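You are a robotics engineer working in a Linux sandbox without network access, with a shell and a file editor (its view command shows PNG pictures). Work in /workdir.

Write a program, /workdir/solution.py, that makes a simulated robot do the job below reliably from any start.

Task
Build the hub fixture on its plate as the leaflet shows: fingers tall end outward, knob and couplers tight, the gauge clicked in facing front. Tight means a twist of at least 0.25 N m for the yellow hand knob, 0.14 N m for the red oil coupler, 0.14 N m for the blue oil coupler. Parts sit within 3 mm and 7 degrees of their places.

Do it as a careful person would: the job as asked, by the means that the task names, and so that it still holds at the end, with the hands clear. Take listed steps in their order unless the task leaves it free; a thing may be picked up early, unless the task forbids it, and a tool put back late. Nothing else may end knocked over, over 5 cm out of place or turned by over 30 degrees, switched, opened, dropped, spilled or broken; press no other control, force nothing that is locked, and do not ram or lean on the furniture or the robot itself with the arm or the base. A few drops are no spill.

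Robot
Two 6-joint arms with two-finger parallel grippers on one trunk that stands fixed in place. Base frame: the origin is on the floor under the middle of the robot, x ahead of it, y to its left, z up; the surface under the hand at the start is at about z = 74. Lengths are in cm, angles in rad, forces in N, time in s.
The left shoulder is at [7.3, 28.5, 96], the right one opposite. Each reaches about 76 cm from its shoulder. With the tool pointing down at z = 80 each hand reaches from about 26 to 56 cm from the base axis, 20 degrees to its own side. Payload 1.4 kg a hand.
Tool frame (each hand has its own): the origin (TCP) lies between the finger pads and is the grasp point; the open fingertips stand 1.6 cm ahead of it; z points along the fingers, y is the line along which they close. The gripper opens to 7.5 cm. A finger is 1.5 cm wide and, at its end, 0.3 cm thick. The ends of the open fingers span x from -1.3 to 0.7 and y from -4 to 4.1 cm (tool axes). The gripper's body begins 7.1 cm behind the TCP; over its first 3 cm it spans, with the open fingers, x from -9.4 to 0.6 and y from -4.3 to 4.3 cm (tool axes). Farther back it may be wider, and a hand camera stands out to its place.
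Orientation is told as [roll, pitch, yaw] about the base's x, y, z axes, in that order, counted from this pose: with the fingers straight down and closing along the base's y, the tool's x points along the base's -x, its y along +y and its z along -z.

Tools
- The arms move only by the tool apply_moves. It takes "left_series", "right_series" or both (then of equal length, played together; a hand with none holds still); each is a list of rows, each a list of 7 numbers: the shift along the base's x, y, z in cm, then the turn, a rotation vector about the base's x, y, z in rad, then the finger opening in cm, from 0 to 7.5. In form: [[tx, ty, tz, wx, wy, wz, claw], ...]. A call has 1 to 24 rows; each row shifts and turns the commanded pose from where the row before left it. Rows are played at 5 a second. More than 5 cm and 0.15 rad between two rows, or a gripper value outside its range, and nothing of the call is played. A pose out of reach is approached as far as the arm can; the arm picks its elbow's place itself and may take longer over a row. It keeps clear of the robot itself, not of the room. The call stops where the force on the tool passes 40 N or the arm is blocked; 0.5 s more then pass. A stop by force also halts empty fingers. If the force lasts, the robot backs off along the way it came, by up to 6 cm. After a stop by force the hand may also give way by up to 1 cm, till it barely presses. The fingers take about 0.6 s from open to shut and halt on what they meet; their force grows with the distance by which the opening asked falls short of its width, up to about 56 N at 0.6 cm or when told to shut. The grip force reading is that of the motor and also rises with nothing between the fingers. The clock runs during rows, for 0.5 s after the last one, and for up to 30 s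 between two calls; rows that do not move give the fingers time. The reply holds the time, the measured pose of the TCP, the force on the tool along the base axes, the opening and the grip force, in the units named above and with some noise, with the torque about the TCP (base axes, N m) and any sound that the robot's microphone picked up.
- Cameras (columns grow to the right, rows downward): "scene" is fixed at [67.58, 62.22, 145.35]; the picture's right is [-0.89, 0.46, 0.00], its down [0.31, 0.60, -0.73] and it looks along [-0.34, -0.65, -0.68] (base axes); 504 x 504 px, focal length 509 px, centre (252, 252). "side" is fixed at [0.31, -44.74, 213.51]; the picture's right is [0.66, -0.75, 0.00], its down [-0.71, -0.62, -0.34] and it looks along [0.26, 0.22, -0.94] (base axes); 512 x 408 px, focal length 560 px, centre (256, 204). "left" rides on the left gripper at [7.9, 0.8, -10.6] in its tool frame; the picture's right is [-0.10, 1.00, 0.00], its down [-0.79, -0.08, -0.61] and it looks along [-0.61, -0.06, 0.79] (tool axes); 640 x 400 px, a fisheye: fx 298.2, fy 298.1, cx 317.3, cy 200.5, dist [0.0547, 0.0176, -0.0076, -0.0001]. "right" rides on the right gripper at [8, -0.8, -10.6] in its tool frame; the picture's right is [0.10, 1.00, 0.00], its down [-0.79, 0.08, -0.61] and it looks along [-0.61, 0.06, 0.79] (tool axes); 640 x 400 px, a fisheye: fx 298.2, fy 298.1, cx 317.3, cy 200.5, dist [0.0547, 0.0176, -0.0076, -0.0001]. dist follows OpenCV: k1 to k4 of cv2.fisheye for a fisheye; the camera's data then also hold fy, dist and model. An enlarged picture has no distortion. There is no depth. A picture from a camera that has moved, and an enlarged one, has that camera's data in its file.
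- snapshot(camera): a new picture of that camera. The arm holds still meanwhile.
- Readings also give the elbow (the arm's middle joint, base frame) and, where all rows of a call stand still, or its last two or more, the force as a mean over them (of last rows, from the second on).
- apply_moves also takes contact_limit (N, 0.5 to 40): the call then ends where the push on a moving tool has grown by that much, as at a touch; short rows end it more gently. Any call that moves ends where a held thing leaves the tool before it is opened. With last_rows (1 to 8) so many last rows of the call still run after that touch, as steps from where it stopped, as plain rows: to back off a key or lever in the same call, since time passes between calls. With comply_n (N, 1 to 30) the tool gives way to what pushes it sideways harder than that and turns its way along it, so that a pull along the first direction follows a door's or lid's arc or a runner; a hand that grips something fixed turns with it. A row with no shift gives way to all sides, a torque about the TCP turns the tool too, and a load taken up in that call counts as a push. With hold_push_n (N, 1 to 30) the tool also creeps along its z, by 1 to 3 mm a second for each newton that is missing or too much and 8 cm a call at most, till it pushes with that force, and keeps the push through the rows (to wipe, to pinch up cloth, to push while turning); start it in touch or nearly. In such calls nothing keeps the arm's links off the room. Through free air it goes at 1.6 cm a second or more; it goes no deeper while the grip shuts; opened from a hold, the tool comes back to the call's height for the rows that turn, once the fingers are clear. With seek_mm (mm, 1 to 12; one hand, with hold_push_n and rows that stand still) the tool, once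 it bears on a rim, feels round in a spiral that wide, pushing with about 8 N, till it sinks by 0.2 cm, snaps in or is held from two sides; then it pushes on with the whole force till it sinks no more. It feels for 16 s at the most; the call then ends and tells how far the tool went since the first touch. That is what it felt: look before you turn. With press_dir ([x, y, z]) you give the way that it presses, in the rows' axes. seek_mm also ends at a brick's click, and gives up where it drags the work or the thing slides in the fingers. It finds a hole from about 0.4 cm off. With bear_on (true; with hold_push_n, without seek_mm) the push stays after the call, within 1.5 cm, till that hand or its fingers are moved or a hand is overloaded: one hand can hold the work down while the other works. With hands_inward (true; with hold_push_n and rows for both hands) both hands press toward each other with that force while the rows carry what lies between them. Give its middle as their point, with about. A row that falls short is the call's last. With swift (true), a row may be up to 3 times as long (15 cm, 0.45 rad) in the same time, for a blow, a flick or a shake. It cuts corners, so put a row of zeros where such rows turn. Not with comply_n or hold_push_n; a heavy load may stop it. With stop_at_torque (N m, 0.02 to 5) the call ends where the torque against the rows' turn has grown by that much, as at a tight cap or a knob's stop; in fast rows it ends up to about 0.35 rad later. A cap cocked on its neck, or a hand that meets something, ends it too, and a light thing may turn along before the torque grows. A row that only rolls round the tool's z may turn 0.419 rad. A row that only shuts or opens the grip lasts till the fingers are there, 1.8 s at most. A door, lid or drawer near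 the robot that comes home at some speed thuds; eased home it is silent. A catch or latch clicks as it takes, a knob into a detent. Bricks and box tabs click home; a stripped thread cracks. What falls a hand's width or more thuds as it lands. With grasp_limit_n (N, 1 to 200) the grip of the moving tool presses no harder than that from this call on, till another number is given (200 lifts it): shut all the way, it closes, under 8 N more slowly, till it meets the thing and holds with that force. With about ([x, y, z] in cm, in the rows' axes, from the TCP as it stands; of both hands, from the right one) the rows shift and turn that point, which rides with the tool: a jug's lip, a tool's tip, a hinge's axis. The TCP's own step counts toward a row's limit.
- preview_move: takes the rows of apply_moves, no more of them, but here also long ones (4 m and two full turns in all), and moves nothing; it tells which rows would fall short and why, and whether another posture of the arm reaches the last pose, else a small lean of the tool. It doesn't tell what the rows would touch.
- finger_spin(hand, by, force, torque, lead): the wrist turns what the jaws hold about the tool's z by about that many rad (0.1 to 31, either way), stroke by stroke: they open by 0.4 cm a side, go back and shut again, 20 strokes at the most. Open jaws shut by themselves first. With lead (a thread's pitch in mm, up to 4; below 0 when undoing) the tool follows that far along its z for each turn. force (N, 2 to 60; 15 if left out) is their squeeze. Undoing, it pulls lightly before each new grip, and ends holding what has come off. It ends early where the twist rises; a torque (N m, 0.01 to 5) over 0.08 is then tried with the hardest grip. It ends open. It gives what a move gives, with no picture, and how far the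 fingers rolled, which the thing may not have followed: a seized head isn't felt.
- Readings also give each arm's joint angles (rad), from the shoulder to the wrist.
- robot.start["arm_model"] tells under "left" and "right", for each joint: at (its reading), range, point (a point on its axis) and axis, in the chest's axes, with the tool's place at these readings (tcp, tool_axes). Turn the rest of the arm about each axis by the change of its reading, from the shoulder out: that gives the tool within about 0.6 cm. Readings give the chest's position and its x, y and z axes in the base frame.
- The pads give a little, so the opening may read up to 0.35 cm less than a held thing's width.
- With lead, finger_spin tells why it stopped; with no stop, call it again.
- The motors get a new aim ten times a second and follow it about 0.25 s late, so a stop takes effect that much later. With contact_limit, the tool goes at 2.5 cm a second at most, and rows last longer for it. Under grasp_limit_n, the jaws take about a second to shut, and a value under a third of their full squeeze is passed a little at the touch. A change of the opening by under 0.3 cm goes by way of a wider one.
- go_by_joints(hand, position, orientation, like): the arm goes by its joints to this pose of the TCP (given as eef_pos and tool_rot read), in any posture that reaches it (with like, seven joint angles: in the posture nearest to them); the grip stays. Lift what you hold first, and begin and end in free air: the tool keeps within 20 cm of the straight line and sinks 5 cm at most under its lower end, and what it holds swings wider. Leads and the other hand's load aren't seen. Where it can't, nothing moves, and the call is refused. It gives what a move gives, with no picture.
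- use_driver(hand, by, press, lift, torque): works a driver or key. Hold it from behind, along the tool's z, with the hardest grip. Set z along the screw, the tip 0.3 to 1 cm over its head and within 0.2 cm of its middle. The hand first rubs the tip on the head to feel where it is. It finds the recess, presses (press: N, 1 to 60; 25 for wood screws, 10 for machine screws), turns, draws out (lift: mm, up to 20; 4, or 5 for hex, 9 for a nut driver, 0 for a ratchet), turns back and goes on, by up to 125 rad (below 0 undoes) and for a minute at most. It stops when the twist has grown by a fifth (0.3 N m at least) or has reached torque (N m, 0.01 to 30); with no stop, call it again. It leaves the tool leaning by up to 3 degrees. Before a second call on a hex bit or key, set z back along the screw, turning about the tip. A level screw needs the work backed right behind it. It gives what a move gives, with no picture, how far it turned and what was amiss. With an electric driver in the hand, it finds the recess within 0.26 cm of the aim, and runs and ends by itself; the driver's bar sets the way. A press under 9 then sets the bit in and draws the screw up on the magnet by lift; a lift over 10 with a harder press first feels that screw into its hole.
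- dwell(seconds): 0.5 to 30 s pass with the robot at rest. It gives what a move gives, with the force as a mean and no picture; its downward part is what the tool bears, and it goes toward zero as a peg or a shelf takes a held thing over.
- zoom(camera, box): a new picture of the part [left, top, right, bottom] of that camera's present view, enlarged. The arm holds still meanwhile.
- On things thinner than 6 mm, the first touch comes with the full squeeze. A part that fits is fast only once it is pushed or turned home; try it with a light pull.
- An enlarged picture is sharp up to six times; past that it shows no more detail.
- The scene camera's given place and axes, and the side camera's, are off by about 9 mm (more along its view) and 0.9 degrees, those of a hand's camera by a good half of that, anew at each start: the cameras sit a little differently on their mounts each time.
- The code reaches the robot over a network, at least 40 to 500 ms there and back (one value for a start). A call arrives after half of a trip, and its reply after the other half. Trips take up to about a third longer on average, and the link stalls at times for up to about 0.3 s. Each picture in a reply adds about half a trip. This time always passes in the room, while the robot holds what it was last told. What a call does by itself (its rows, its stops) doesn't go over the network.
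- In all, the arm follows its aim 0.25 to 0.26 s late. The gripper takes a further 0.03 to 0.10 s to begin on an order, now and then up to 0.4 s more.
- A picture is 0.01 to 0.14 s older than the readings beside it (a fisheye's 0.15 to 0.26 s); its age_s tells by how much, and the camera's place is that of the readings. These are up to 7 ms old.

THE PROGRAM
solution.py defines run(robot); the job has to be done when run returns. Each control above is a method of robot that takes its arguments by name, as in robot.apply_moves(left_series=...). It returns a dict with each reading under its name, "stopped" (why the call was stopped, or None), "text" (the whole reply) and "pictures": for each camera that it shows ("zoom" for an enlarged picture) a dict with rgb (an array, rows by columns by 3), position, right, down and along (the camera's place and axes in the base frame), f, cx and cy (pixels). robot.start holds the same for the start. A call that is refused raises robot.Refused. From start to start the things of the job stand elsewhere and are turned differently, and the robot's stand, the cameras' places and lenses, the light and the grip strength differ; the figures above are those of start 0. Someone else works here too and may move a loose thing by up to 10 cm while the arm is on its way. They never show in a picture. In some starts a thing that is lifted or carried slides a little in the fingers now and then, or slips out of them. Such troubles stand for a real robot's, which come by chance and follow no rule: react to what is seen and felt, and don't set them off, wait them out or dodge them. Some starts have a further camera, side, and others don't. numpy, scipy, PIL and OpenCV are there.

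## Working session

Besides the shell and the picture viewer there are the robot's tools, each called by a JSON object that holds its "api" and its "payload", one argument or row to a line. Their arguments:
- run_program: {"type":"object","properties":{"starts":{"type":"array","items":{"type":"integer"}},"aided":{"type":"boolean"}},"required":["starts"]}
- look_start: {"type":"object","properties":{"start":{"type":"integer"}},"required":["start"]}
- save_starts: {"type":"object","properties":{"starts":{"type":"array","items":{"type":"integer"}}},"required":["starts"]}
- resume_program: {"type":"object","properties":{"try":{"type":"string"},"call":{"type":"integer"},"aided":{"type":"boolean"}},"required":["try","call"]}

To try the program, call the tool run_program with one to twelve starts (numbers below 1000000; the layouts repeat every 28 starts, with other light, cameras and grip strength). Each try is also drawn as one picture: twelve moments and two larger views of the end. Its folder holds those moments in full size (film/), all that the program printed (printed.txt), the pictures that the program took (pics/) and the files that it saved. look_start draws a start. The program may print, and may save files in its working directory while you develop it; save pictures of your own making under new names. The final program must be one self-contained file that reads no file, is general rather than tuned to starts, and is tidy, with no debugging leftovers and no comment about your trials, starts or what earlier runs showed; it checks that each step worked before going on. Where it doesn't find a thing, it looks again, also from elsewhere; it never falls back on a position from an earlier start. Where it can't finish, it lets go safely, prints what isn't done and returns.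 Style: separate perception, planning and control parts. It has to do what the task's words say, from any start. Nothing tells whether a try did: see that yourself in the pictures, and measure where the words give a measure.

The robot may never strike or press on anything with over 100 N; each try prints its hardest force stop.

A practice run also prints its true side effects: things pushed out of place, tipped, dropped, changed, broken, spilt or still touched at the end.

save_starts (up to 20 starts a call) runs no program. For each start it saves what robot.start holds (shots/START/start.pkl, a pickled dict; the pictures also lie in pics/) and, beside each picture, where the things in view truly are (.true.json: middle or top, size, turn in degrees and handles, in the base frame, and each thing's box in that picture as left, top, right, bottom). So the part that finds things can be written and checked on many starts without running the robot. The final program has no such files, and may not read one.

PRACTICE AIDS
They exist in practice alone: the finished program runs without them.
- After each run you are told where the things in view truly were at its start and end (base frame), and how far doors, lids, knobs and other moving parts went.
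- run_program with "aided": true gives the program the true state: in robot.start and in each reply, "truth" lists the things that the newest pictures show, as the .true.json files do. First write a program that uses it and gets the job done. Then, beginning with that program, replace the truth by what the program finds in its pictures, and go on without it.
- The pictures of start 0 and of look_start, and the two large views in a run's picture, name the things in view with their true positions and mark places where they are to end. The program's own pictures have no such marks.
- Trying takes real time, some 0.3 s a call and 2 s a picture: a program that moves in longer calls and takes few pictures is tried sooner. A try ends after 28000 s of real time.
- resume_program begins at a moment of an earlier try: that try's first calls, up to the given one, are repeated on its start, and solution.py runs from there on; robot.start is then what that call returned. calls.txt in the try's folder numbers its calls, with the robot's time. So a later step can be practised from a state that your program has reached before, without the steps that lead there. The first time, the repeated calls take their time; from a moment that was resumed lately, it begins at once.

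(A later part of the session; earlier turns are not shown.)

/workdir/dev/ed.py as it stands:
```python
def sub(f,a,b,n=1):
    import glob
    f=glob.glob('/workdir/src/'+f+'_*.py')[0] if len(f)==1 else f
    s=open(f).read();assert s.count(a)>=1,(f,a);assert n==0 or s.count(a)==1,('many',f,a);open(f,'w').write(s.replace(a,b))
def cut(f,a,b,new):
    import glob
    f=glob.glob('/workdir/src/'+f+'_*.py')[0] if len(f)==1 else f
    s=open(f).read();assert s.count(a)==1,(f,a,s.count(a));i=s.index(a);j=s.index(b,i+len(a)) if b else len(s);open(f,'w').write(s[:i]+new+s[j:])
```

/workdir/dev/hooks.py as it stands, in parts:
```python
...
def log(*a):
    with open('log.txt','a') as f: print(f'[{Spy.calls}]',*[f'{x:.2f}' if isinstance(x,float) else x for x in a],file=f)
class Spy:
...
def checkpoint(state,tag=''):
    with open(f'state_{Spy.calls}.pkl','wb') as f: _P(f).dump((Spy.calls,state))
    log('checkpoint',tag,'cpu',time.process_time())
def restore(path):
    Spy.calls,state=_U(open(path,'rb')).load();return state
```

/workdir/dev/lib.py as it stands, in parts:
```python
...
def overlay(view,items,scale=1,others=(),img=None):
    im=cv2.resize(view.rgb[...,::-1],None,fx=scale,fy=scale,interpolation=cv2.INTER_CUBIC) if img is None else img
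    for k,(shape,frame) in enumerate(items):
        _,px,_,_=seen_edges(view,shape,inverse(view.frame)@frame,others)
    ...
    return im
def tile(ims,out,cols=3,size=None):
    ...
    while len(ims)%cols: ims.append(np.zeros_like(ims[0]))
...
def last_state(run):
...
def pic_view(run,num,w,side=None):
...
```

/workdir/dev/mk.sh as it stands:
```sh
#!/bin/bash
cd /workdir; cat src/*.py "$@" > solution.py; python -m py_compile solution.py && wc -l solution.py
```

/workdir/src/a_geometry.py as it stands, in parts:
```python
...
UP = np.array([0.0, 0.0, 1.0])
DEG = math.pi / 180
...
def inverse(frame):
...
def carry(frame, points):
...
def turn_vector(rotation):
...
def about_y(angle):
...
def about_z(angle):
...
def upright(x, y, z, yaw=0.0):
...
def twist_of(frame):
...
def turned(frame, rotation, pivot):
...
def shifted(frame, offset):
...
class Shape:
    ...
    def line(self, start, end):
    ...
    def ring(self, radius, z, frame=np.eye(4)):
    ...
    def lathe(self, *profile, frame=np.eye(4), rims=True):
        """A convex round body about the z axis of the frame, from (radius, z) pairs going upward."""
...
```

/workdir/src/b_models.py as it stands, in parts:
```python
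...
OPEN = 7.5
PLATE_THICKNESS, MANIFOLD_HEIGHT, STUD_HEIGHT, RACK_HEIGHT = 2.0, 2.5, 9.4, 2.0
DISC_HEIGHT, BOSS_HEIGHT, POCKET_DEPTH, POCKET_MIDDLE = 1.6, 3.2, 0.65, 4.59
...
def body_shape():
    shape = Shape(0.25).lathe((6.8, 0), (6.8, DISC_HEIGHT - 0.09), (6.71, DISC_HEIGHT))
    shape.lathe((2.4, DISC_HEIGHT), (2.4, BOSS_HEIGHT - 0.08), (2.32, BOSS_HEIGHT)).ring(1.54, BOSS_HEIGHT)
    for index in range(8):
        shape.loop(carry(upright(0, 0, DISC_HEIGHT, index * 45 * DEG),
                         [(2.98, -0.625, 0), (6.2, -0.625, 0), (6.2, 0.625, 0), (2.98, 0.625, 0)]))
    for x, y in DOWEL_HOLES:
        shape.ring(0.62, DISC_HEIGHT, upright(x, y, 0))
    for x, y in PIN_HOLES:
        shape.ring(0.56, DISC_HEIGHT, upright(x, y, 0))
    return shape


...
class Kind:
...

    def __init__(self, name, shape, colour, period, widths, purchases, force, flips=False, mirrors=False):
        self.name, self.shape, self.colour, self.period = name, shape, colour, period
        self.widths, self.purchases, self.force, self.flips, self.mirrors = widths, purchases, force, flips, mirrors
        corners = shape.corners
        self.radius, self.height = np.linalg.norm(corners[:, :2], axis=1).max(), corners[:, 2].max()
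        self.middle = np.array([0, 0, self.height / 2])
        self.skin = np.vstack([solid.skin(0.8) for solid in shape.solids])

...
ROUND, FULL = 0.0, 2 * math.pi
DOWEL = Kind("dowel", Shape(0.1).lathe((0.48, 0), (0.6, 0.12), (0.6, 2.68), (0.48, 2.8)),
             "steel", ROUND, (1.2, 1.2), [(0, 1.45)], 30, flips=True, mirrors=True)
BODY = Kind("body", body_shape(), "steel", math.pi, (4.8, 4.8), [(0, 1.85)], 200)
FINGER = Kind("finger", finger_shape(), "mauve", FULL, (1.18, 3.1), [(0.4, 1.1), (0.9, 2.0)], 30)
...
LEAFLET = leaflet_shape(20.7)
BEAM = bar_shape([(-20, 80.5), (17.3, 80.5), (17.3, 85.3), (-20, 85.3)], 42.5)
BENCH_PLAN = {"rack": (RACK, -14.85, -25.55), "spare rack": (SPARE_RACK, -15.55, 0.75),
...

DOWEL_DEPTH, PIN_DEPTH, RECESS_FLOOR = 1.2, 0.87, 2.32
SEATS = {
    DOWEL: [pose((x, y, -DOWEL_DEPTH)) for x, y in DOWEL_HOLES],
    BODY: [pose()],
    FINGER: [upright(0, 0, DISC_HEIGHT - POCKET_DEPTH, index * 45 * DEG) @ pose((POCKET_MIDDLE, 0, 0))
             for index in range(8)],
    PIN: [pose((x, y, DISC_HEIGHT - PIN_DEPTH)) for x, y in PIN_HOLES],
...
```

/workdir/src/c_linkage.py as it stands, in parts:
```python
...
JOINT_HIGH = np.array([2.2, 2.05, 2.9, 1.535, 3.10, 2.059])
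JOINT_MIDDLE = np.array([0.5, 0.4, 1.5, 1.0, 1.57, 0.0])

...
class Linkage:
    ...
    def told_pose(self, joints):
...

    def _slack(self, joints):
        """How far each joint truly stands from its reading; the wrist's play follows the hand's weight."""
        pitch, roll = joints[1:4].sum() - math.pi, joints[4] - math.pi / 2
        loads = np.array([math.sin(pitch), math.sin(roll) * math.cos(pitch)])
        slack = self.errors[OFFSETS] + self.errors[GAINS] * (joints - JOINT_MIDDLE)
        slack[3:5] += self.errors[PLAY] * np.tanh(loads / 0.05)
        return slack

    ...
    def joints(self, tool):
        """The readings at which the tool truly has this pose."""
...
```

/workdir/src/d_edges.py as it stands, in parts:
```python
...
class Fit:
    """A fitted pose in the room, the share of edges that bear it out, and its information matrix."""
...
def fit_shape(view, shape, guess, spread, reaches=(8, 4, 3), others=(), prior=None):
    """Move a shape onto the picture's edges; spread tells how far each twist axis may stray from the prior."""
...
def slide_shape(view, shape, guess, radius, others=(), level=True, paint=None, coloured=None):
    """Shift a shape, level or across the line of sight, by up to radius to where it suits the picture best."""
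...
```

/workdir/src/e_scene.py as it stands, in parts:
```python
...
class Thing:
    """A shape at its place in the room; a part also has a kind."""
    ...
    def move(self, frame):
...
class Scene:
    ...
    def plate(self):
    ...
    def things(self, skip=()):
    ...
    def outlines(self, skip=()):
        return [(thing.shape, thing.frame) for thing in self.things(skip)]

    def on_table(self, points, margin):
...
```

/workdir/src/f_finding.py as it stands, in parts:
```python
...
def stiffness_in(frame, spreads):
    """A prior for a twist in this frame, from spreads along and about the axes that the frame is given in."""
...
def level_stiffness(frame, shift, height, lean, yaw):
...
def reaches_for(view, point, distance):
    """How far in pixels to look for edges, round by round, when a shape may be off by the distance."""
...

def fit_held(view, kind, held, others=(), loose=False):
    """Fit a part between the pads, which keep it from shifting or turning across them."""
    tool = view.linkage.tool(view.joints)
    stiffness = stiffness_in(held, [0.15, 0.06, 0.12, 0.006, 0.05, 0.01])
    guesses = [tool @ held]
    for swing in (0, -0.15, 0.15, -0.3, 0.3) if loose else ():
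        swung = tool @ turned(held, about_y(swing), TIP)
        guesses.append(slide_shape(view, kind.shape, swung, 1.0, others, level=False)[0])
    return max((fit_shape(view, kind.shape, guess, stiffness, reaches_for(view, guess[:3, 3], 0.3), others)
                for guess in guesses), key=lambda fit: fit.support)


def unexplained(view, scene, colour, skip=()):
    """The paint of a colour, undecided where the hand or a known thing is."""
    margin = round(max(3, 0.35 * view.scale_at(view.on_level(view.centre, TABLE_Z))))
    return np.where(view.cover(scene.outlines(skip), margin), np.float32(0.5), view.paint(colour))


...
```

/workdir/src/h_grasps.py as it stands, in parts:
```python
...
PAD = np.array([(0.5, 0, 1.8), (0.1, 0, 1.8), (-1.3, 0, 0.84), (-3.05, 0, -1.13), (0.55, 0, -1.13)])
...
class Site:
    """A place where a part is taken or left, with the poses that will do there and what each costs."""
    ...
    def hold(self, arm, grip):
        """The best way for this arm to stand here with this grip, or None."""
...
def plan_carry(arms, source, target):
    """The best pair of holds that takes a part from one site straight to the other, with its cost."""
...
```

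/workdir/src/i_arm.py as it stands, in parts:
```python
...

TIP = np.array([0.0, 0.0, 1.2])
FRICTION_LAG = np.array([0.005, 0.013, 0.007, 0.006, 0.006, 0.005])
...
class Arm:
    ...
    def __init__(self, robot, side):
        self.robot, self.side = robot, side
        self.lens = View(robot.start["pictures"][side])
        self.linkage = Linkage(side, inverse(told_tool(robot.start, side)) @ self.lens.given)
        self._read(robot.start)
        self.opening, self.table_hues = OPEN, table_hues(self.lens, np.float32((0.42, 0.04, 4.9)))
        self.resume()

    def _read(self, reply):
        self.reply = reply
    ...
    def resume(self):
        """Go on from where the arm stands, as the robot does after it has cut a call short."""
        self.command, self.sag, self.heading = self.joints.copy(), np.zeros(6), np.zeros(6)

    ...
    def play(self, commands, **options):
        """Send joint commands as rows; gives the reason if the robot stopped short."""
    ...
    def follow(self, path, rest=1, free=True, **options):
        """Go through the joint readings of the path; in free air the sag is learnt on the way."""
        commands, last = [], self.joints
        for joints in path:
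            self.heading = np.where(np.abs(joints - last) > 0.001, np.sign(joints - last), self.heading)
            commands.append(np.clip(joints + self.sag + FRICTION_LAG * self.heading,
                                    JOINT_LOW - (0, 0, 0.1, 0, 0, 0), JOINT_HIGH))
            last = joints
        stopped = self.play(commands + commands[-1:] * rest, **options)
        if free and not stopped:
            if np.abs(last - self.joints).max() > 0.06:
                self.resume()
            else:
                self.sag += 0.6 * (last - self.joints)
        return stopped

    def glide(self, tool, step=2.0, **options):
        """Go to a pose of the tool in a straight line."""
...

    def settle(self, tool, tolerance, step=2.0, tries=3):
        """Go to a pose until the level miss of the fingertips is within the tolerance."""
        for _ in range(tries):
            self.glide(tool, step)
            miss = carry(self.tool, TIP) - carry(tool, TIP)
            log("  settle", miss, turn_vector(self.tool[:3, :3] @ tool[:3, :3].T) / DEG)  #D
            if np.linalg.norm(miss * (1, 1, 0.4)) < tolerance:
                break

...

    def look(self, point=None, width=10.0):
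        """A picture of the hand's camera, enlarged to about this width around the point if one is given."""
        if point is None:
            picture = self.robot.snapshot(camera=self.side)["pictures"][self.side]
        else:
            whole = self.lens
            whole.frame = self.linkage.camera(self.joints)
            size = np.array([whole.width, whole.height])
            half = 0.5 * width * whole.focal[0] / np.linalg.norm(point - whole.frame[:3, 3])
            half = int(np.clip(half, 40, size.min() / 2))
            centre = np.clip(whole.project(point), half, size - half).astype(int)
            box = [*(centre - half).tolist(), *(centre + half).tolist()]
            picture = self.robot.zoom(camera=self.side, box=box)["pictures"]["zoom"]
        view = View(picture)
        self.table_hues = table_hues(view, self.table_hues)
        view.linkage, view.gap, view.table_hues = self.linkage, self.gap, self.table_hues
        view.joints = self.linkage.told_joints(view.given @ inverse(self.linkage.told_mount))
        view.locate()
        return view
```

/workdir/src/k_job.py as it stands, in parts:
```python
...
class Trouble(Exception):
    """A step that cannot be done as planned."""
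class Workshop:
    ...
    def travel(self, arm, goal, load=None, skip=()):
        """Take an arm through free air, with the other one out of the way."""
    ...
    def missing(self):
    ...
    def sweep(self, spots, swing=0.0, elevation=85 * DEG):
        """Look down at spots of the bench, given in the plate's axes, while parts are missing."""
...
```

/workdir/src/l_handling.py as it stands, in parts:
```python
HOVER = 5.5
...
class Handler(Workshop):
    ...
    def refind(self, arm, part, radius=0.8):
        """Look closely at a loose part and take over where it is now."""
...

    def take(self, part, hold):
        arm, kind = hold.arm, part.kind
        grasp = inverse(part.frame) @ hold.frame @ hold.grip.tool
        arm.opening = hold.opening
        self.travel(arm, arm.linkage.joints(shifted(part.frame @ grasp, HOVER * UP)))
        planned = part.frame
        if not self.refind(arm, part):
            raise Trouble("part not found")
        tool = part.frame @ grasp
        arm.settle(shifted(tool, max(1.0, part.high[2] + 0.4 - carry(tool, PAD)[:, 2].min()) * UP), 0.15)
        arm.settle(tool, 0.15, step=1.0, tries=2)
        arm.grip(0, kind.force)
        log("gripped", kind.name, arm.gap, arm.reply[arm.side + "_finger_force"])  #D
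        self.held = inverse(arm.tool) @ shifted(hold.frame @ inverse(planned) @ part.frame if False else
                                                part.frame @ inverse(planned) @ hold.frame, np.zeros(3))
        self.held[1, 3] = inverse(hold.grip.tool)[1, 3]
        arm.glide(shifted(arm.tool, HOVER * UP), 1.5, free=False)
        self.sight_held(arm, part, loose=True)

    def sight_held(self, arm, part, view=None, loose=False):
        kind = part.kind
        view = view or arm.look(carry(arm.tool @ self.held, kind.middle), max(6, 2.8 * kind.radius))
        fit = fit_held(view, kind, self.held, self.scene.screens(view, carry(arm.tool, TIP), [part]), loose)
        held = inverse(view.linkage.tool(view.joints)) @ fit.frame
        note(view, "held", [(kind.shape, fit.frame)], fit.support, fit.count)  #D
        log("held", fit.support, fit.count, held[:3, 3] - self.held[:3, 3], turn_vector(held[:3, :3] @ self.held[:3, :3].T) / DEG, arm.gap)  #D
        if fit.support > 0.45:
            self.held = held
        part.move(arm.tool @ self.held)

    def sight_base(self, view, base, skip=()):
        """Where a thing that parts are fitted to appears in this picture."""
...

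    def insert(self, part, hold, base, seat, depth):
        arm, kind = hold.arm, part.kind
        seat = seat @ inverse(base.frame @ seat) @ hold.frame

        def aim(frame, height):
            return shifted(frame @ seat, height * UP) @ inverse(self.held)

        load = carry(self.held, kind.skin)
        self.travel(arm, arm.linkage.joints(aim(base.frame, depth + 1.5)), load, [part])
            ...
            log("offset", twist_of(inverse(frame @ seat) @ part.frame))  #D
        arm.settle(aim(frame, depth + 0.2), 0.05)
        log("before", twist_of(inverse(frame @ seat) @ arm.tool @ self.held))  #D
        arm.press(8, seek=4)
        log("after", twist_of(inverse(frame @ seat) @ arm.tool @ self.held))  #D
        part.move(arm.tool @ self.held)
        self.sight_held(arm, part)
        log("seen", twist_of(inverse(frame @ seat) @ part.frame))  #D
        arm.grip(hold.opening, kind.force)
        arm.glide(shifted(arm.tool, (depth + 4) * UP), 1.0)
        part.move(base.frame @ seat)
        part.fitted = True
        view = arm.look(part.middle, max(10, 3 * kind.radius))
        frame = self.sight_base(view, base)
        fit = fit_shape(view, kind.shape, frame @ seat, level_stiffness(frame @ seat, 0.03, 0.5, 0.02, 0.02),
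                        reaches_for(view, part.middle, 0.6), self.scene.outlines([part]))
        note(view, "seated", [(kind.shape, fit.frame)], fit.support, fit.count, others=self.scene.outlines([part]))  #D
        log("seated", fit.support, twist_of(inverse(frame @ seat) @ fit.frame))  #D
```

```bash
cd /workdir; python - <<'EOF'
exec(open('dev/ed.py').read())
cut('i','    def settle(self','    def look(self','''    def descend(self, tool, high, low=0.0, step=0.45, free=True):
        """Come straight down from high above a pose to low above it.

        The joints that stand still on the way down are first run up to their places from one side.
        """
        def above(height):
            return self.linkage.joints(shifted(tool, height * UP))

        lift = max(0.0, min(0.7, tool[2, 3] + high - self.tool[2, 3]))
        path = [self.linkage.joints(shifted(self.tool, lift * UP))]
        path += [above(high) - share * RUN_UP for share in (1, 0.5, 0)]
        path += [above(height) for height in np.linspace(high, low, 1 + math.ceil((high - low) / step))[1:]]
        return self.follow(path, free=free)

    def grip(self, opening, force=200):
        self.opening = float(np.clip(opening, 0, OPEN))
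        self.play([self.command] * 3, grasp_limit_n=force)

''')
sub('i','TIP = np','RUN_UP = np.array([0.012, 0, 0, 0, 0.012, 0.012])\nTIP = np')
sub('f','''def fit_held(view, kind, held, others=(), loose=False):
    """Fit a part between the pads, which keep it from shifting or turning across them."""
    tool = view.linkage.tool(view.joints)
    stiffness = stiffness_in(held, [0.15, 0.06, 0.12, 0.006, 0.05, 0.01])''','''def fit_held(view, kind, held, others=(), loose=False):
    """Fit a part between the pads, which keep it from shifting or turning across them."""
    tool = view.linkage.tool(view.joints)
    stiffness = stiffness_in(held, [0.1, 0.06, 0.06, 0.006, 0.03, 0.01])''')
sub('b','17.3, 80.5), (17.3, 85.3)','16.5, 80.5), (16.5, 85.3)')
sub('e','''        return [(thing.shape, thing.frame) for thing in self.things(skip)
                if np.maximum''','''        return [(thing.shape, thing.frame) for thing in self.things([*skip, self.fixed["beam"]])
                if np.maximum''')
cut('l','    def take(self','    def sight_held','''    def take(self, part, hold):
        arm, kind = hold.arm, part.kind
        squared = inverse(part.frame) @ hold.frame
        arm.opening = hold.opening
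        self.travel(arm, arm.linkage.joints(shifted(hold.frame @ hold.grip.tool, HOVER * UP)))
        if not self.refind(arm, part):
            raise Trouble("part not found")
        tool = part.frame @ squared @ hold.grip.tool
        clear = max(1.0, part.high[2] + 0.5 - carry(tool, PAD)[:, 2].min())
        arm.glide(shifted(tool, clear * UP))
        for high in (clear, 1.0, 1.0):
            arm.descend(tool, high, step=0.6)
            miss = carry(inverse(tool), carry(arm.tool, TIP)) - TIP
            log("  at grasp", miss, turn_vector(arm.tool[:3, :3] @ tool[:3, :3].T) / DEG)  #D
            if np.abs(miss).max() < 0.2:
                break
        arm.grip(0, kind.force)
        log("gripped", kind.name, arm.gap, arm.reply[arm.side + "_finger_force"])  #D
        self.taken = inverse(arm.tool) @ part.frame @ squared
        self.taken[1, 3] = inverse(hold.grip.tool)[1, 3]
        self.held = self.taken
        arm.glide(shifted(arm.tool, HOVER * UP), 1.5, free=False)
        self.sight_held(arm, part, loose=True)

''')
sub('l','fit_held(view, kind, self.held,','fit_held(view, kind, self.taken,')
sub('l','held[:3, 3] - self.held[:3, 3], turn_vector(held[:3, :3] @ self.held[:3, :3].T)','held[:3, 3] - self.taken[:3, 3], turn_vector(held[:3, :3] @ self.taken[:3, :3].T)')
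cut('l','    def insert(self','        arm.grip(hold.opening','''    def dab(self, arm, part, seat, gate):
        """Come down on a rim this high above the seat, again and again round it, until the part passes."""
        bias = np.zeros(3)
        for attempt in range(14):
            angle, radius = 2.4 * attempt, 0.05 * math.sqrt(max(0, attempt - 1))
            aim = np.array([radius * math.cos(angle), radius * math.sin(angle), 0])
            arm.descend(shifted(seat, aim + bias) @ inverse(self.held), gate + 0.7, gate - 0.8, free=False)
            miss = (arm.tool @ self.held - seat)[:3, 3]
            log("  dab", gate, aim[:2], miss - gate * UP, twist_of(inverse(seat) @ arm.tool @ self.held)[3:] / DEG, arm.reply[arm.side + "_ft_force"])  #D
            if miss[2] < gate - 0.38:
                return True
            bias -= 0.6 * (miss - aim) * (1, 1, 0)
        return False

    def insert(self, part, hold, base, seat, gates):
        arm, kind, depth = hold.arm, part.kind, gates[0]
        seat = seat @ inverse(base.frame @ seat) @ hold.frame

        def aim(frame, height):
            return shifted(frame @ seat, height * UP) @ inverse(self.held)

        load = carry(self.held, kind.skin)
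        self.travel(arm, arm.linkage.joints(aim(base.frame, depth + 2.5)), load, [part])
        arm.descend(aim(base.frame, depth + 1.3), 1.2)
        part.move(arm.tool @ self.held)
        view = arm.look(carry(base.frame @ seat, (0, 0, depth + 1.0)), max(13, 3.5 * kind.radius))
        self.sight_held(arm, part, view)
        frame = self.sight_base(view, base)
        log("offset", twist_of(inverse(frame @ seat) @ part.frame))  #D
        for gate in gates:
            if arm.tool[2, 3] > aim(frame, gate + 2)[2, 3]:
                arm.glide(aim(frame, gate + 0.7), 0.8, free=False)
            if not self.dab(arm, part, frame @ seat, gate):
                raise Trouble("does not go in")
        arm.glide(aim(frame, -0.7), 0.4, free=False)
        log("after", twist_of(inverse(frame @ seat) @ arm.tool @ self.held), arm.reply[arm.side + "_ft_force"])  #D
        part.move(arm.tool @ self.held)
        self.sight_held(arm, part)
        log("seen", twist_of(inverse(frame @ seat) @ part.frame))  #D
        arm.follow([arm.joints], free=False)
''')
EOF
cat > dev/e8.py <<'EOF'
def run(robot):
    Spy.robot=robot;w=restore('/workdir/runs/016_start0/state_88.pkl');w.__class__=Handler;sc=w.scene
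    sc.fixed['beam']=Thing(BEAM,np.eye(4));sc.fixed['leaflet']=Thing(LEAFLET,sc.fixed['leaflet'].frame)
    w.sweep([(-16,-14),(-16,8)]);log([k.name for k in w.missing()])
    for kind,gates in ((DOWEL,[DOWEL_DEPTH]),(BODY,[STUD_HEIGHT,2.8-DOWEL_DEPTH])):
      for seat in SEATS[kind]:
        p=[p for p in sc.parts if p.kind is kind and not p.fitted][0]
        c,a,b=plan_carry(w.arms,Site(sc,p,p.frame,HOVER,True,0.3),Site(sc,p,sc.plate@seat,gates[0]+2.5,False));log('plan',c,a.arm.side,a.opening,a.grip.tool[2,2])
        w.take(p,a);w.insert(p,b,sc.fixed['plate'],seat,gates);checkpoint(w)
EOF
dev/mk.sh dev/hooks.py dev/e8.py
```

```text
1704 solution.py
```

{"api": "resume_program", "payload": {
  "try": "016_start0",
  "call": 88
}}

```text
start 0: the program crashed; ended at 233 s after 65 calls; force stops 0; side effects: fix body is still touched; picture: runs/022_start0/film.png
truly, at the start (base frame, cm): steel dowel middle [28.8, 6.6, 75.4], turned -17.0 degrees; brass stop pin middle [45.6, -33.4, 75.8], turned -6.0 degrees; steel dowel middle [22.0, -18.0, 75.4], turned -93.0 degrees; brass stop pin middle [30.8, -23.5, 75.8], turned 180.0 degrees; grey fixture body middle [48.6, 5.1, 75.6], turned -166.0 degrees; rest finger middle [34.0, -31.8, 75.7], turned 1.0 degrees; rest finger middle [33.2, -36.9, 75.7], turned -18.0 degrees; rest finger middle [39.8, -36.3, 75.7], turned 3.0 degrees; rest finger middle [40.5, -43.6, 75.7], turned -32.0 degrees; rest finger middle [55.4, -23.9, 75.7], turned -10.0 degrees; rest finger middle [50.1, -37.9, 75.7], turned -26.0 degrees; rest finger middle [58.2, -37.8, 75.7], turned 16.0 degrees; rest finger middle [49.3, -47.5, 75.7], turned -27.0 degrees; red spring middle [33.0, 10.3, 75.1], turned 8.0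 degrees; slotted collet middle [50.1, 30.3, 75.7], turned 132.0 degrees; black spreader cone middle [23.1, -9.5, 75.2], turned -97.0 degrees
truly, at the end (base frame, cm): steel dowel middle [44.6, -16.1, 76.0], turned -63.0 degrees; brass stop pin middle [45.6, -33.4, 75.8], turned -6.0 degrees; brass stop pin middle [30.8, -23.5, 75.8], turned 180.0 degrees; grey fixture body middle [42.6, -11.0, 79.0], turned -180.0 degrees; rest finger middle [39.8, -36.3, 75.7], turned 3.0 degrees; rest finger middle [40.5, -43.6, 75.7], turned -32.0 degrees; rest finger middle [55.4, -23.9, 75.7], turned -10.0 degrees; rest finger middle [50.1, -37.9, 75.7], turned -26.0 degrees; rest finger middle [58.2, -37.8, 75.7], turned 16.0 degrees; rest finger middle [49.3, -47.5, 75.7], turned -27.0 degrees; red spring middle [33.0, 10.3, 75.1], turned 8.0 degrees; slotted collet middle [50.1, 30.3, 75.7], turned 132.0 degrees; black spreader cone middle [23.1, -9.5, 75.2], turned -97.0 degrees; yellow hand knob middle [39.3, 22.8, 74.9], turned -98.0 degrees; red oil coupler middle [27.5, -30.3, 77.3], turned -90.0 degrees; blue oil coupler middle [27.5, -36.5, 77.3], turned -90.0 degrees
Traceback (most recent call last):
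  File "solution.py", line 1704, in run
    w.take(p,a);w.insert(p,b,sc.fixed['plate'],seat,gates);checkpoint(w)
                ~~~~~~~~^^^^^^^^^^^^^^^^^^^^^^^^^^^^^^^^^^
  File "solution.py", line 1637, in insert
    raise Trouble("does not go in")
<run_path>.Trouble: does not go in
```

```bash
cd /workdir; cat runs/022_start0/log.txt; python dev/show.py 022_start0 1: 6 280
```

```text
[91] []
[91] plan 0.46 right 3.00 -1.00
[93] refind dowel 0.9073872 [0.608 0.072 0.014 0.002 0.002 0.   ]
[95]   at grasp [ 0.017 -0.125  0.079] [-0.199 -0.198  0.008]
[96] gripped dowel 1.07 26.90
[98] held 0.75 51 [0.058 0.015 0.001] [-0.024  0.21  -0.   ] 1.07
[101] held 0.86 51 [ 0.061  0.009 -0.003] [0.035 0.054 0.   ] 1.07
[101] base 0.90 92 [-0.019  0.119 -0.045 -0.002  0.     0.005]
[101] offset [ 0.003  0.022  2.664  0.005 -0.009 -0.002]
[102]   dab 1.20 [0. 0.] [ 0.015  0.056 -0.834] [ 0.105  0.126 -0.128] [0.5, 0.1, 0.2]
[103] after [ 0.056  0.003 -0.188  0.002 -0.002 -0.001] [0.3, -0.5, 4.2]
[104] held 0.74 38 [0.039 0.014 0.03 ] [ 0.025  1.176 -0.001] 1.07
[104] seen [ 0.079  0.009 -0.221  0.002  0.018 -0.001]
[108] base 1.00 8 [ 0.073  0.014  0.032 -0.001 -0.     0.002]
[108] seated 0.88 [-0.005  0.033 -0.151 -0.01  -0.009  0.   ]
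[108] checkpoint  cpu 3.86
[108] plan 0.47 right 3.00 -1.00
[110] refind dowel 0.9527124 [-0.028  0.033 -0.013  0.001  0.     0.   ]
[112]   at grasp [0.048 0.001 0.061] [-0.21   0.147  0.198]
[113] gripped dowel 1.08 27.60
[115] held 0.86 57 [ 0.053 -0.019  0.029] [0.152 0.177 0.002] 1.08
[118] held 0.81 57 [ 0.056 -0.012  0.024] [ 0.046 -0.024  0.001] 1.08
[118] base 0.81 117 [-0.063  0.172 -0.02   0.001 -0.    -0.001]
[118] offset [-0.028 -0.115  2.623  0.005  0.002  0.002]
[119]   dab 1.20 [0. 0.] [ 0.161  0.098 -0.008] [ 0.264 -0.328 -0.124] [-0.1, 0.1, 5.5]
[120]   dab 1.20 [-0.  0.] [-0.047 -0.064 -0.601] [-0.019 -0.044  0.215] [-0.5, -0.7, 0.4]
[121] after [-0.036 -0.036 -0.187 -0.002  0.002  0.004] [1.3, 0.2, 3.7]
[122] held 0.80 40 [ 0.043 -0.012  0.022] [-0.018 -0.176 -0.   ] 1.08
[122] seen [-0.022 -0.035 -0.185 -0.001 -0.001  0.004]
[126] base 0.95 22 [-0.046  0.125  0.084  0.001  0.001 -0.   ]
[126] seated 0.88 [-0.001 -0.001 -0.164 -0.002 -0.005  0.   ]
[126] checkpoint  cpu 6.76
[126] plan 0.50 right 6.60 -0.91
[128] refind body 0.80781794 [ 0.335  0.445  0.153  0.005 -0.004  0.001]
[130]   at grasp [-0.2    0.01  -0.113] [ 0.097 -0.352 -0.224]
[131]   at grasp [ 0.031 -0.027  0.033] [ 0.022 -0.259 -0.11 ]
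[132] gripped body 4.73 55.70
[134] held 0.79 761 [ 0.231 -0.006  0.029] [-0.037 -0.799 -0.03 ] 4.73
[137] held 0.22 741 [ 0.042  0.043 -0.074] [ 0.225  1.226 -0.387] 4.73
[137] base 0.78 156 [ 0.027  0.167 -0.008  0.001 -0.001 -0.001]
[137] offset [-0.61  -0.302 10.187 -0.014  0.031  0.004]
[138]   dab 9.40 [0. 0.] [-0.106 -0.05  -0.948] [-0.246  0.451 -0.068] [0.5, 0.3, -4.1]
[140]   dab 1.60 [0. 0.] [-0.052  0.012 -0.068] [-0.229  0.187 -0.229] [0.0, -1.4, 3.3]
[141]   dab 1.60 [-0.  0.] [-0.039  0.009 -0.073] [-0.035  0.114  0.048] [-0.6, -0.9, 3.5]
[142]   dab 1.60 [ 0.004 -0.05 ] [-0.055 -0.081 -0.091] [-0.065  0.162 -0.066] [-1.3, -1.3, 3.6]
[143]   dab 1.60 [0.043 0.056] [-0.067 -0.072 -0.106] [-0.193  0.345 -0.239] [-3.2, -1.9, 3.4]
[144]   dab 1.60 [-0.085 -0.015] [-0.052 -0.024 -0.101] [-0.074  0.151 -0.181] [-0.5, -1.7, 4.2]
[145]   dab 1.60 [ 0.084 -0.054] [ 0.025 -0.077 -0.075] [-0.277  0.297 -0.171] [0.4, -0.7, 5.3]
[146]   dab 1.60 [-0.029  0.108] [-0.025  0.001 -0.082] [-0.388  0.361 -0.138] [-1.2, -2.6, 3.1]
[147]   dab 1.60 [-0.056 -0.109] [-0.05  -0.033 -0.093] [-0.335  0.398 -0.   ] [-0.6, -1.1, 4.7]
[148]   dab 1.60 [0.124 0.045] [-0.027 -0.022 -0.096] [-0.449  0.654 -0.265] [-2.1, -2.9, 3.8]
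[149]   dab 1.60 [-0.131  0.054] [-0.025 -0.017 -0.1  ] [-0.366  0.501 -0.379] [-2.1, -2.7, 3.9]
[150]   dab 1.60 [ 0.064 -0.136] [ 0.013 -0.092 -0.112] [-0.24   0.457 -0.067] [-0.9, -1.0, 4.8]
[151]   dab 1.60 [0.047 0.151] [-0.049 -0.009 -0.086] [-0.404  0.682 -0.242] [-1.2, -3.0, 6.0]
[152]   dab 1.60 [-0.143 -0.083] [-0.077 -0.022 -0.093] [-0.459  0.785 -0.128] [-1.0, -2.5, 5.1]
[153]   dab 1.60 [ 0.169 -0.037] [-0.008 -0.063 -0.102] [-0.39   0.898 -0.082] [-3.1, -2.0, 6.5]
```

View /workdir/w/a.png

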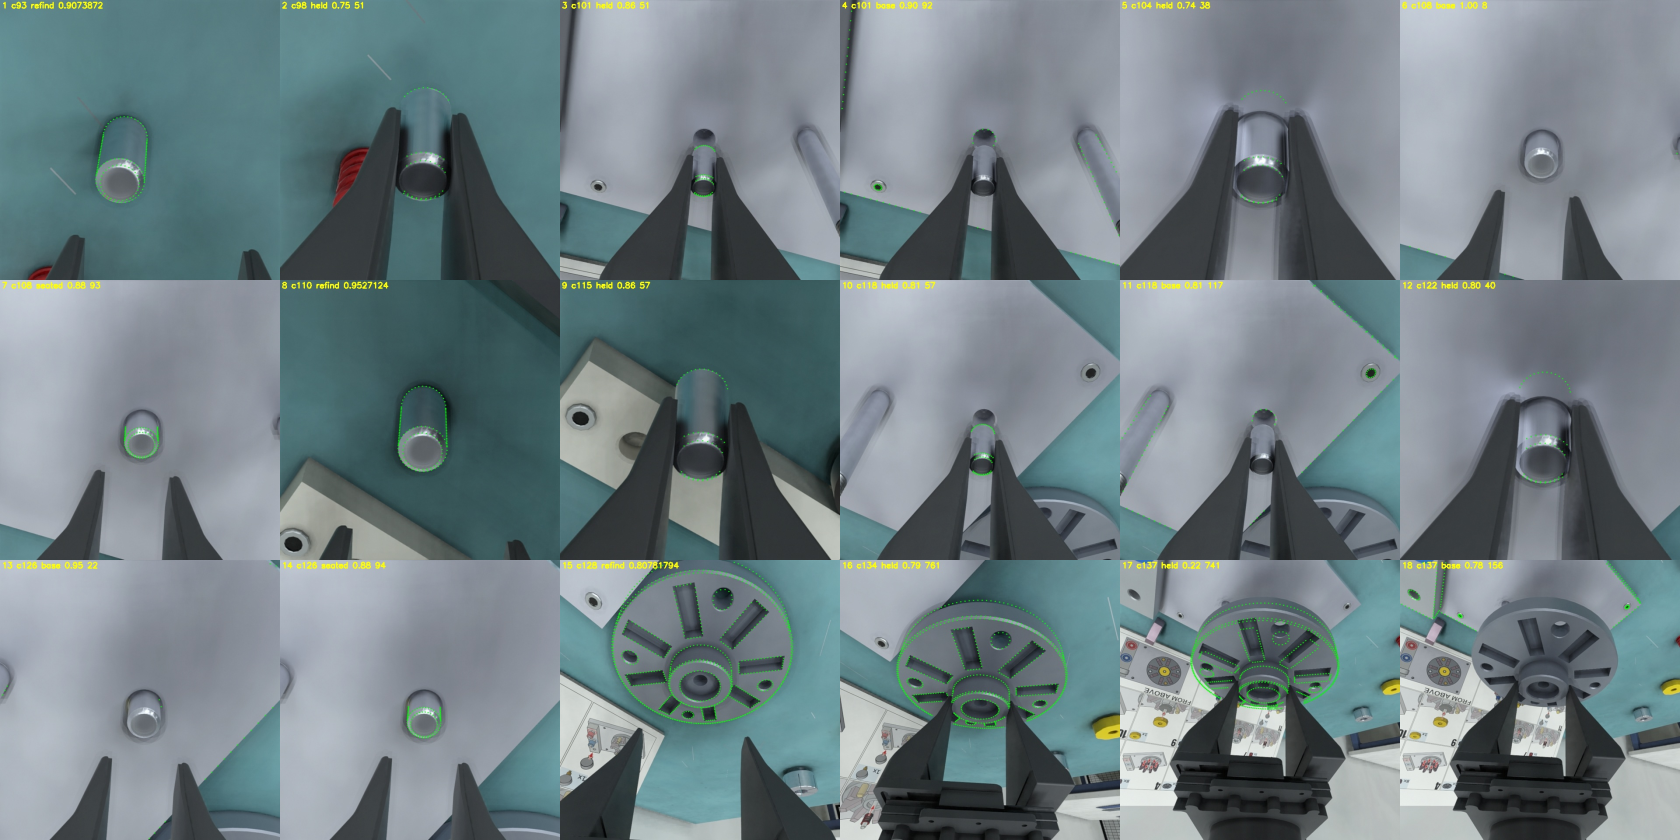

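```bash
cd /workdir; ls runs/022_start0/pics/*.png | tail -3; cat > w/t1.py <<'EOF'
exec(open('dev/lib.py').read())
w=last_state('022_start0');fs=sorted(glob.glob('runs/022_start0/pics/*zoom.png'))[-3:];ims=[]
b=[p for p in w.scene.parts if p.kind is BODY][0];held=None
for f in fs:
    v=pic_view('022_start0',int(f.split('/')[-1][:3]),w,'right');T=v.linkage.tool(v.joints)
    if held is None:
        g=fit_shape(v,BODY.shape,slide_shape(v,BODY.shape,b.frame,1)[0],[.5]*3+[.05]*3,(12,8,4,3));held=inverse(shifted(T,-5.5*UP))@g.frame;print(g.support,twist_of(held));continue
    best=None
    for s in (0,-.05,.05,-.1,.1):
        G=slide_shape(v,BODY.shape,T@turned(held,about_y(s),TIP),1,level=False)[0]
        g=fit_shape(v,BODY.shape,G,[.5]*3+[.05]*3,(12,8,4,3,3))
        if best is None or g.support>best.support: best=g
    H=inverse(T)@best.frame;print(best.support,H[:3,3],turn_vector(H[:3,:3]@held[:3,:3].T)/DEG,'world',best.frame[:3,3]-w.scene.plate[:3,3],turn_vector(best.frame[:3,:3]@w.scene.plate[:3,:3].T@about_z(math.pi))/DEG);ims.append(overlay(v,[(BODY.shape,best.frame)],1.3))
tile(ims,'w/a.png',2)
EOF
OMP_NUM_THREADS=1 python w/t1.py
```

```text
runs/022_start0/pics/154_zoom.png
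runs/022_start0/pics/160_zoom.png
runs/022_start0/pics/164_zoom.png
0.8056768558951966 [ 0.948  0.304  3.867  0.704 -2.637 -0.142]
0.7436548223350253 [ 1.294 -0.001  3.541] [ 0.108 -0.578  0.028] world [ 4.7   15.37   0.383] [  -5.275   -2.198 -165.463]
0.7215980024968789 [1.38  0.005 3.807] [-0.055 -0.781 -0.26 ] world [-0.569 -0.087  9.919] [  -2.561   -0.958 -179.462]
```

View /workdir/w/a.png

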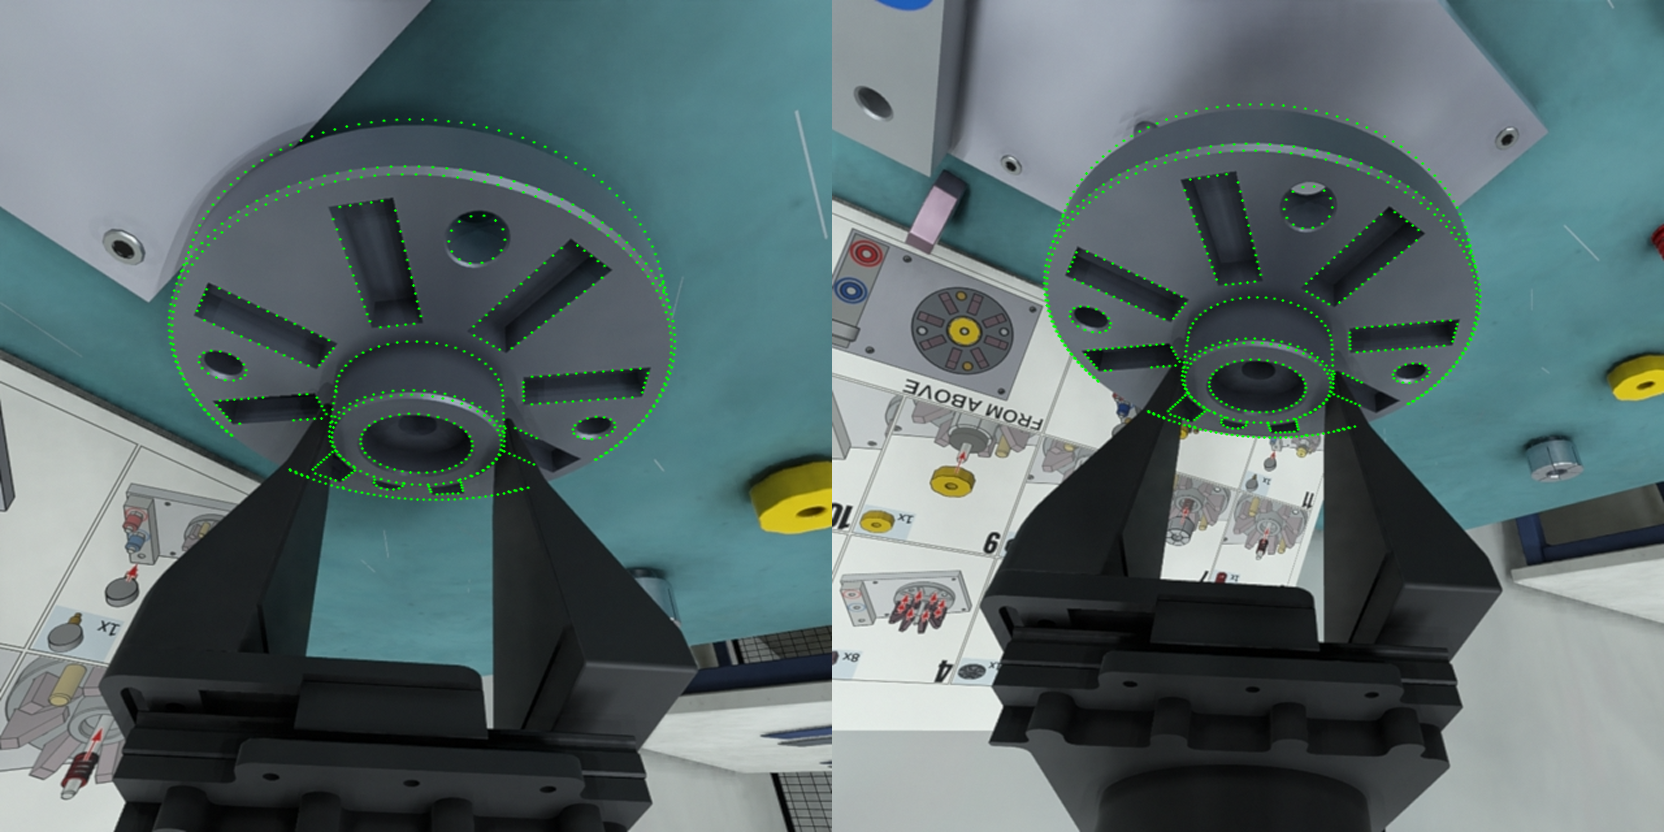

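```bash
cd /workdir; python - <<'EOF'
exec(open('dev/ed.py').read())
sub('b','DOWEL_DEPTH, PIN_DEPTH, RECESS_FLOOR = 1.2,','DOWEL_DEPTH, PIN_DEPTH, RECESS_FLOOR = 1.4,')
sub('b','[(0, 1.45)], 30, flips','[(0, 1.62)], 30, flips')
sub('b','lathe((6.8, 0), (6.8, DISC_HEIGHT - 0.09)','lathe((6.71, 0), (6.8, 0.09), (6.8, DISC_HEIGHT - 0.09)')
sub('b','shape.ring(0.62, DISC_HEIGHT','shape.ring(0.64, DISC_HEIGHT')
sub('b','force, flips=False, mirrors=False):','force, weight=0.3, flips=False, mirrors=False):')
sub('b','        corners = shape.corners\n','        self.weight, corners = weight, shape.corners\n')
sub('b','[(0, 1.85)], 200)','[(0, 1.85)], 200, 6.0)')
sub('c','''    def _slack(self''','''    def give(self, joints, point, force):
        """How far the joint commands must lead for a point of the tool to exert a force (N)."""
        here = carry(self.told_pose(joints), point)
        levers = np.array([carry(self.told_pose(joints + step), point) - here for step in 1e-4 * np.eye(6)]) / 1e-2
        return levers @ force / JOINT_STIFFNESS

    def _slack(self''')
sub('c','JOINT_MIDDLE = ','JOINT_STIFFNESS = np.array([80.0, 80.0, 80.0, 10.0, 10.0, 10.0])\nJOINT_MIDDLE = ')
sub('i','''            commands.append(np.clip(joints + self.sag + FRICTION_LAG * self.heading,''','''            lead = self.linkage.give(joints, self.point, self.lift * UP) if self.lift else 0
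            commands.append(np.clip(joints + self.sag + lead + FRICTION_LAG * self.heading,''')
sub('i','''        self.resume()

    def _read''','''        self.point, self.lift = TIP, 0.0
        self.resume()

    def _read''')
sub('i','''            if np.abs(last - self.joints).max() > 0.06:
''','''            if np.abs(last - self.joints).max() > 0.06:
                log("  resume", last - self.joints, [line for line in self.reply["text"].split("\\n") if not line.startswith(("left", "right", "chest"))])  #D
''')
sub('i','''        self.command, self.sag, self.heading = self.joints.copy(), np.zeros(6), np.zeros(6)''','''        self.command, self.heading = self.joints.copy(), np.zeros(6)
        self.sag = -self.linkage.give(self.joints, self.point, self.lift * UP)''')
cut('f','def fit_held','def unexplained','''def fit_held(view, kind, held, others=()):
    """Fit a part between the pads. It may have slid down or swung about the line along which they close."""
    tool, best = view.linkage.tool(view.joints), Fit(None)
    stiffness = stiffness_in(held, [0.1, 0.06, 0.1, 0.006, 0.03, 0.01])
    stiffness[:3, :3] = level_stiffness(tool @ held, 0.06, 0.12, 1, 1)[:3, :3]
    for swing, slide in itertools.product((0, -0.15, 0.15, -0.3, 0.3), (0, 0.25, 0.5, 0.8, -0.25)):
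        guess = shifted(tool @ turned(held, about_y(swing), TIP), -slide * UP)
        fit = fit_shape(view, kind.shape, guess, stiffness, reaches_for(view, guess[:3, 3], 0.3), others)
        if best.frame is None or fit.support > best.support + 0.06:
            best = fit
        if best.support > 0.68:
            break
    return best


''')
sub('l','[part]), loose)','[part]))')
sub('l','view=None, loose=False','view=None')
sub('l','''        arm.glide(shifted(arm.tool, HOVER * UP), 1.5, free=False)
        self.sight_held(arm, part, loose=True)''','''        arm.point, arm.lift = carry(self.held, kind.middle), kind.weight
        arm.glide(shifted(arm.tool, HOVER * UP), 1.5)
        log("lifted", (arm.tool - shifted(tool, HOVER * UP))[:3, 3], arm.reply[arm.side + "_ft_force"])  #D
        self.sight_held(arm, part)''')
sub('l','''            self.held = held
''','''            self.held = held
            if np.linalg.norm((held - self.taken)[:3, 3]) > 0.15:
                self.taken = held
''')
cut('l','    def dab(self','    def insert','''    def stir(self, arm, seat, height, radius, spin):
        """Rub the held part round on what it rests on, aiming at this height above the seat."""
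        shares = np.linspace(0, 1, 17)[1:]
        frames = [seat @ upright(size * radius * math.cos(angle), size * radius * math.sin(angle), 0,
                                 size * spin * math.sin(1.5 * angle))
                  for size, angle in zip(np.minimum(1, 1.3 * np.sin(math.pi * shares)), 2 * FULL * shares)]
        arm.follow([arm.linkage.joints(shifted(frame, height * UP) @ inverse(self.held)) for frame in frames],
                   free=False)

    def dab(self, arm, part, seat, gate):
        """Come down on a rim this high above the seat, again and again round it, until the part passes."""
        bias = np.zeros(3)
        for attempt in range(10):
            angle, radius = 2.4 * attempt, 0.06 * math.sqrt(max(0, attempt - 1))
            aim = np.array([radius * math.cos(angle), radius * math.sin(angle), 0])
            arm.descend(shifted(seat, aim + bias) @ inverse(self.held), gate + 0.7, gate - 0.8, free=False)
            miss = (arm.tool @ self.held - seat)[:3, 3]
            log("  dab", gate, aim[:2], miss - gate * UP, twist_of(inverse(seat) @ arm.tool @ self.held)[3:] / DEG, arm.reply[arm.side + "_ft_force"])  #D
            if miss[2] < gate - 0.38:
                return True
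            bias -= 0.6 * (miss - aim) * (1, 1, 0)
            self.stir(arm, shifted(seat, aim + bias), gate - 0.8, 0.25, 2.5 * DEG * (part.kind.period > 1))
            miss = (arm.tool @ self.held - seat)[:3, 3]
            log("  stir", gate, aim[:2], miss - gate * UP, twist_of(inverse(seat) @ arm.tool @ self.held)[3:] / DEG, arm.reply[arm.side + "_ft_force"])  #D
            if miss[2] < gate - 0.38:
                return True
        return False

''')
sub('l','''        arm.follow([arm.joints], free=False)
''','''        arm.lift = 0.0
        arm.follow([arm.joints], free=False)
''')
EOF
cat > dev/e8.py <<'EOF'
def run(robot):
    Spy.robot=robot;w=restore('/workdir/runs/022_start0/state_126.pkl');sc=w.scene
    for a in w.arms: a.point,a.lift=TIP,0.0
    for p in sc.parts:
        if p.fitted: p.move(shifted(p.frame,-0.2*UP))
    for kind,gates in ((BODY,[STUD_HEIGHT,2.8-DOWEL_DEPTH]),(FINGER,[POCKET_DEPTH])):
      for seat in SEATS[kind][:3]:
        base=sc.fixed['plate'] if kind is BODY else [p for p in sc.parts if p.kind is BODY][0]
        c,a,b,p=min((plan_carry(w.arms,Site(sc,p,p.frame,HOVER,True,0.3),Site(sc,p,base.frame@seat,gates[0]+2.5,False))+(p,) for p in [p for p in sc.parts if p.kind is kind and not p.fitted][:3]),key=lambda e:e[0]);log('plan',c,a.arm.side,a.opening,a.grip.tool[2,2],a.grip.cost)
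        w.take(p,a);w.insert(p,b,base,seat,gates);checkpoint(w)
EOF
dev/mk.sh dev/hooks.py dev/e8.py
```

```text
1738 solution.py
```

{"api": "resume_program", "payload": {
  "try": "022_start0",
  "call": 126
}}

```text
start 0: the program crashed; ended at 235 s after 35 calls; force stops 20, the hardest at 52 N; side effects: none; picture: runs/023_start0/film.png
truly, at the start (base frame, cm): steel dowel middle [28.8, 6.6, 75.4], turned -17.0 degrees; brass stop pin middle [45.6, -33.4, 75.8], turned -6.0 degrees; steel dowel middle [22.0, -18.0, 75.4], turned -93.0 degrees; brass stop pin middle [30.8, -23.5, 75.8], turned 180.0 degrees; grey fixture body middle [48.6, 5.1, 75.6], turned -166.0 degrees; rest finger middle [34.0, -31.8, 75.7], turned 1.0 degrees; rest finger middle [33.2, -36.9, 75.7], turned -18.0 degrees; rest finger middle [39.8, -36.3, 75.7], turned 3.0 degrees; rest finger middle [40.5, -43.6, 75.7], turned -32.0 degrees; rest finger middle [55.4, -23.9, 75.7], turned -10.0 degrees; rest finger middle [50.1, -37.9, 75.7], turned -26.0 degrees; rest finger middle [58.2, -37.8, 75.7], turned 16.0 degrees; rest finger middle [49.3, -47.5, 75.7], turned -27.0 degrees; red spring middle [33.0, 10.3, 75.1], turned 8.0 degrees; slotted collet middle [50.1, 30.3, 75.7], turned 132.0 degrees; black spreader cone middle [23.1, -9.5, 75.2], turned -97.0 degrees
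truly, at the end (base frame, cm): steel dowel middle [44.6, -16.1, 76.0], turned -63.0 degrees; brass stop pin middle [45.6, -33.4, 75.8], turned -6.0 degrees; steel dowel middle [40.4, -5.9, 76.0], turned -94.0 degrees; brass stop pin middle [30.8, -23.5, 75.8], turned 180.0 degrees; grey fixture body middle [44.1, -5.0, 78.6], turned -168.0 degrees; rest finger middle [34.0, -31.8, 75.7], turned 1.0 degrees; rest finger middle [33.2, -36.9, 75.7], turned -18.0 degrees; rest finger middle [39.8, -36.3, 75.7], turned 3.0 degrees; rest finger middle [40.5, -43.6, 75.7], turned -32.0 degrees; rest finger middle [55.4, -23.9, 75.7], turned -10.0 degrees; rest finger middle [50.1, -37.9, 75.7], turned -26.0 degrees; rest finger middle [58.2, -37.8, 75.7], turned 16.0 degrees; rest finger middle [49.3, -47.5, 75.7], turned -27.0 degrees; red spring middle [33.0, 10.3, 75.1], turned 8.0 degrees; slotted collet middle [50.1, 30.3, 75.7], turned 132.0 degrees; black spreader cone middle [23.1, -9.5, 75.2], turned -97.0 degrees
travel short right stopped in row 12 (right hand): the held thing left the tool; the commanded pose is now the measured one [-0.07  0.43 -0.22  0.17 -0.62 -0.85] [ 0.49  0.25  1.81  0.56  1.52 -0.07]
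Traceback (most recent call last):
  File "solution.py", line 1738, in run
    w.take(p,a);w.insert(p,b,base,seat,gates);checkpoint(w)
                ~~~~~~~~^^^^^^^^^^^^^^^^^^^^^
  File "solution.py", line 1669, in insert
    raise Trouble("does not go in")
<run_path>.Trouble: does not go in
```

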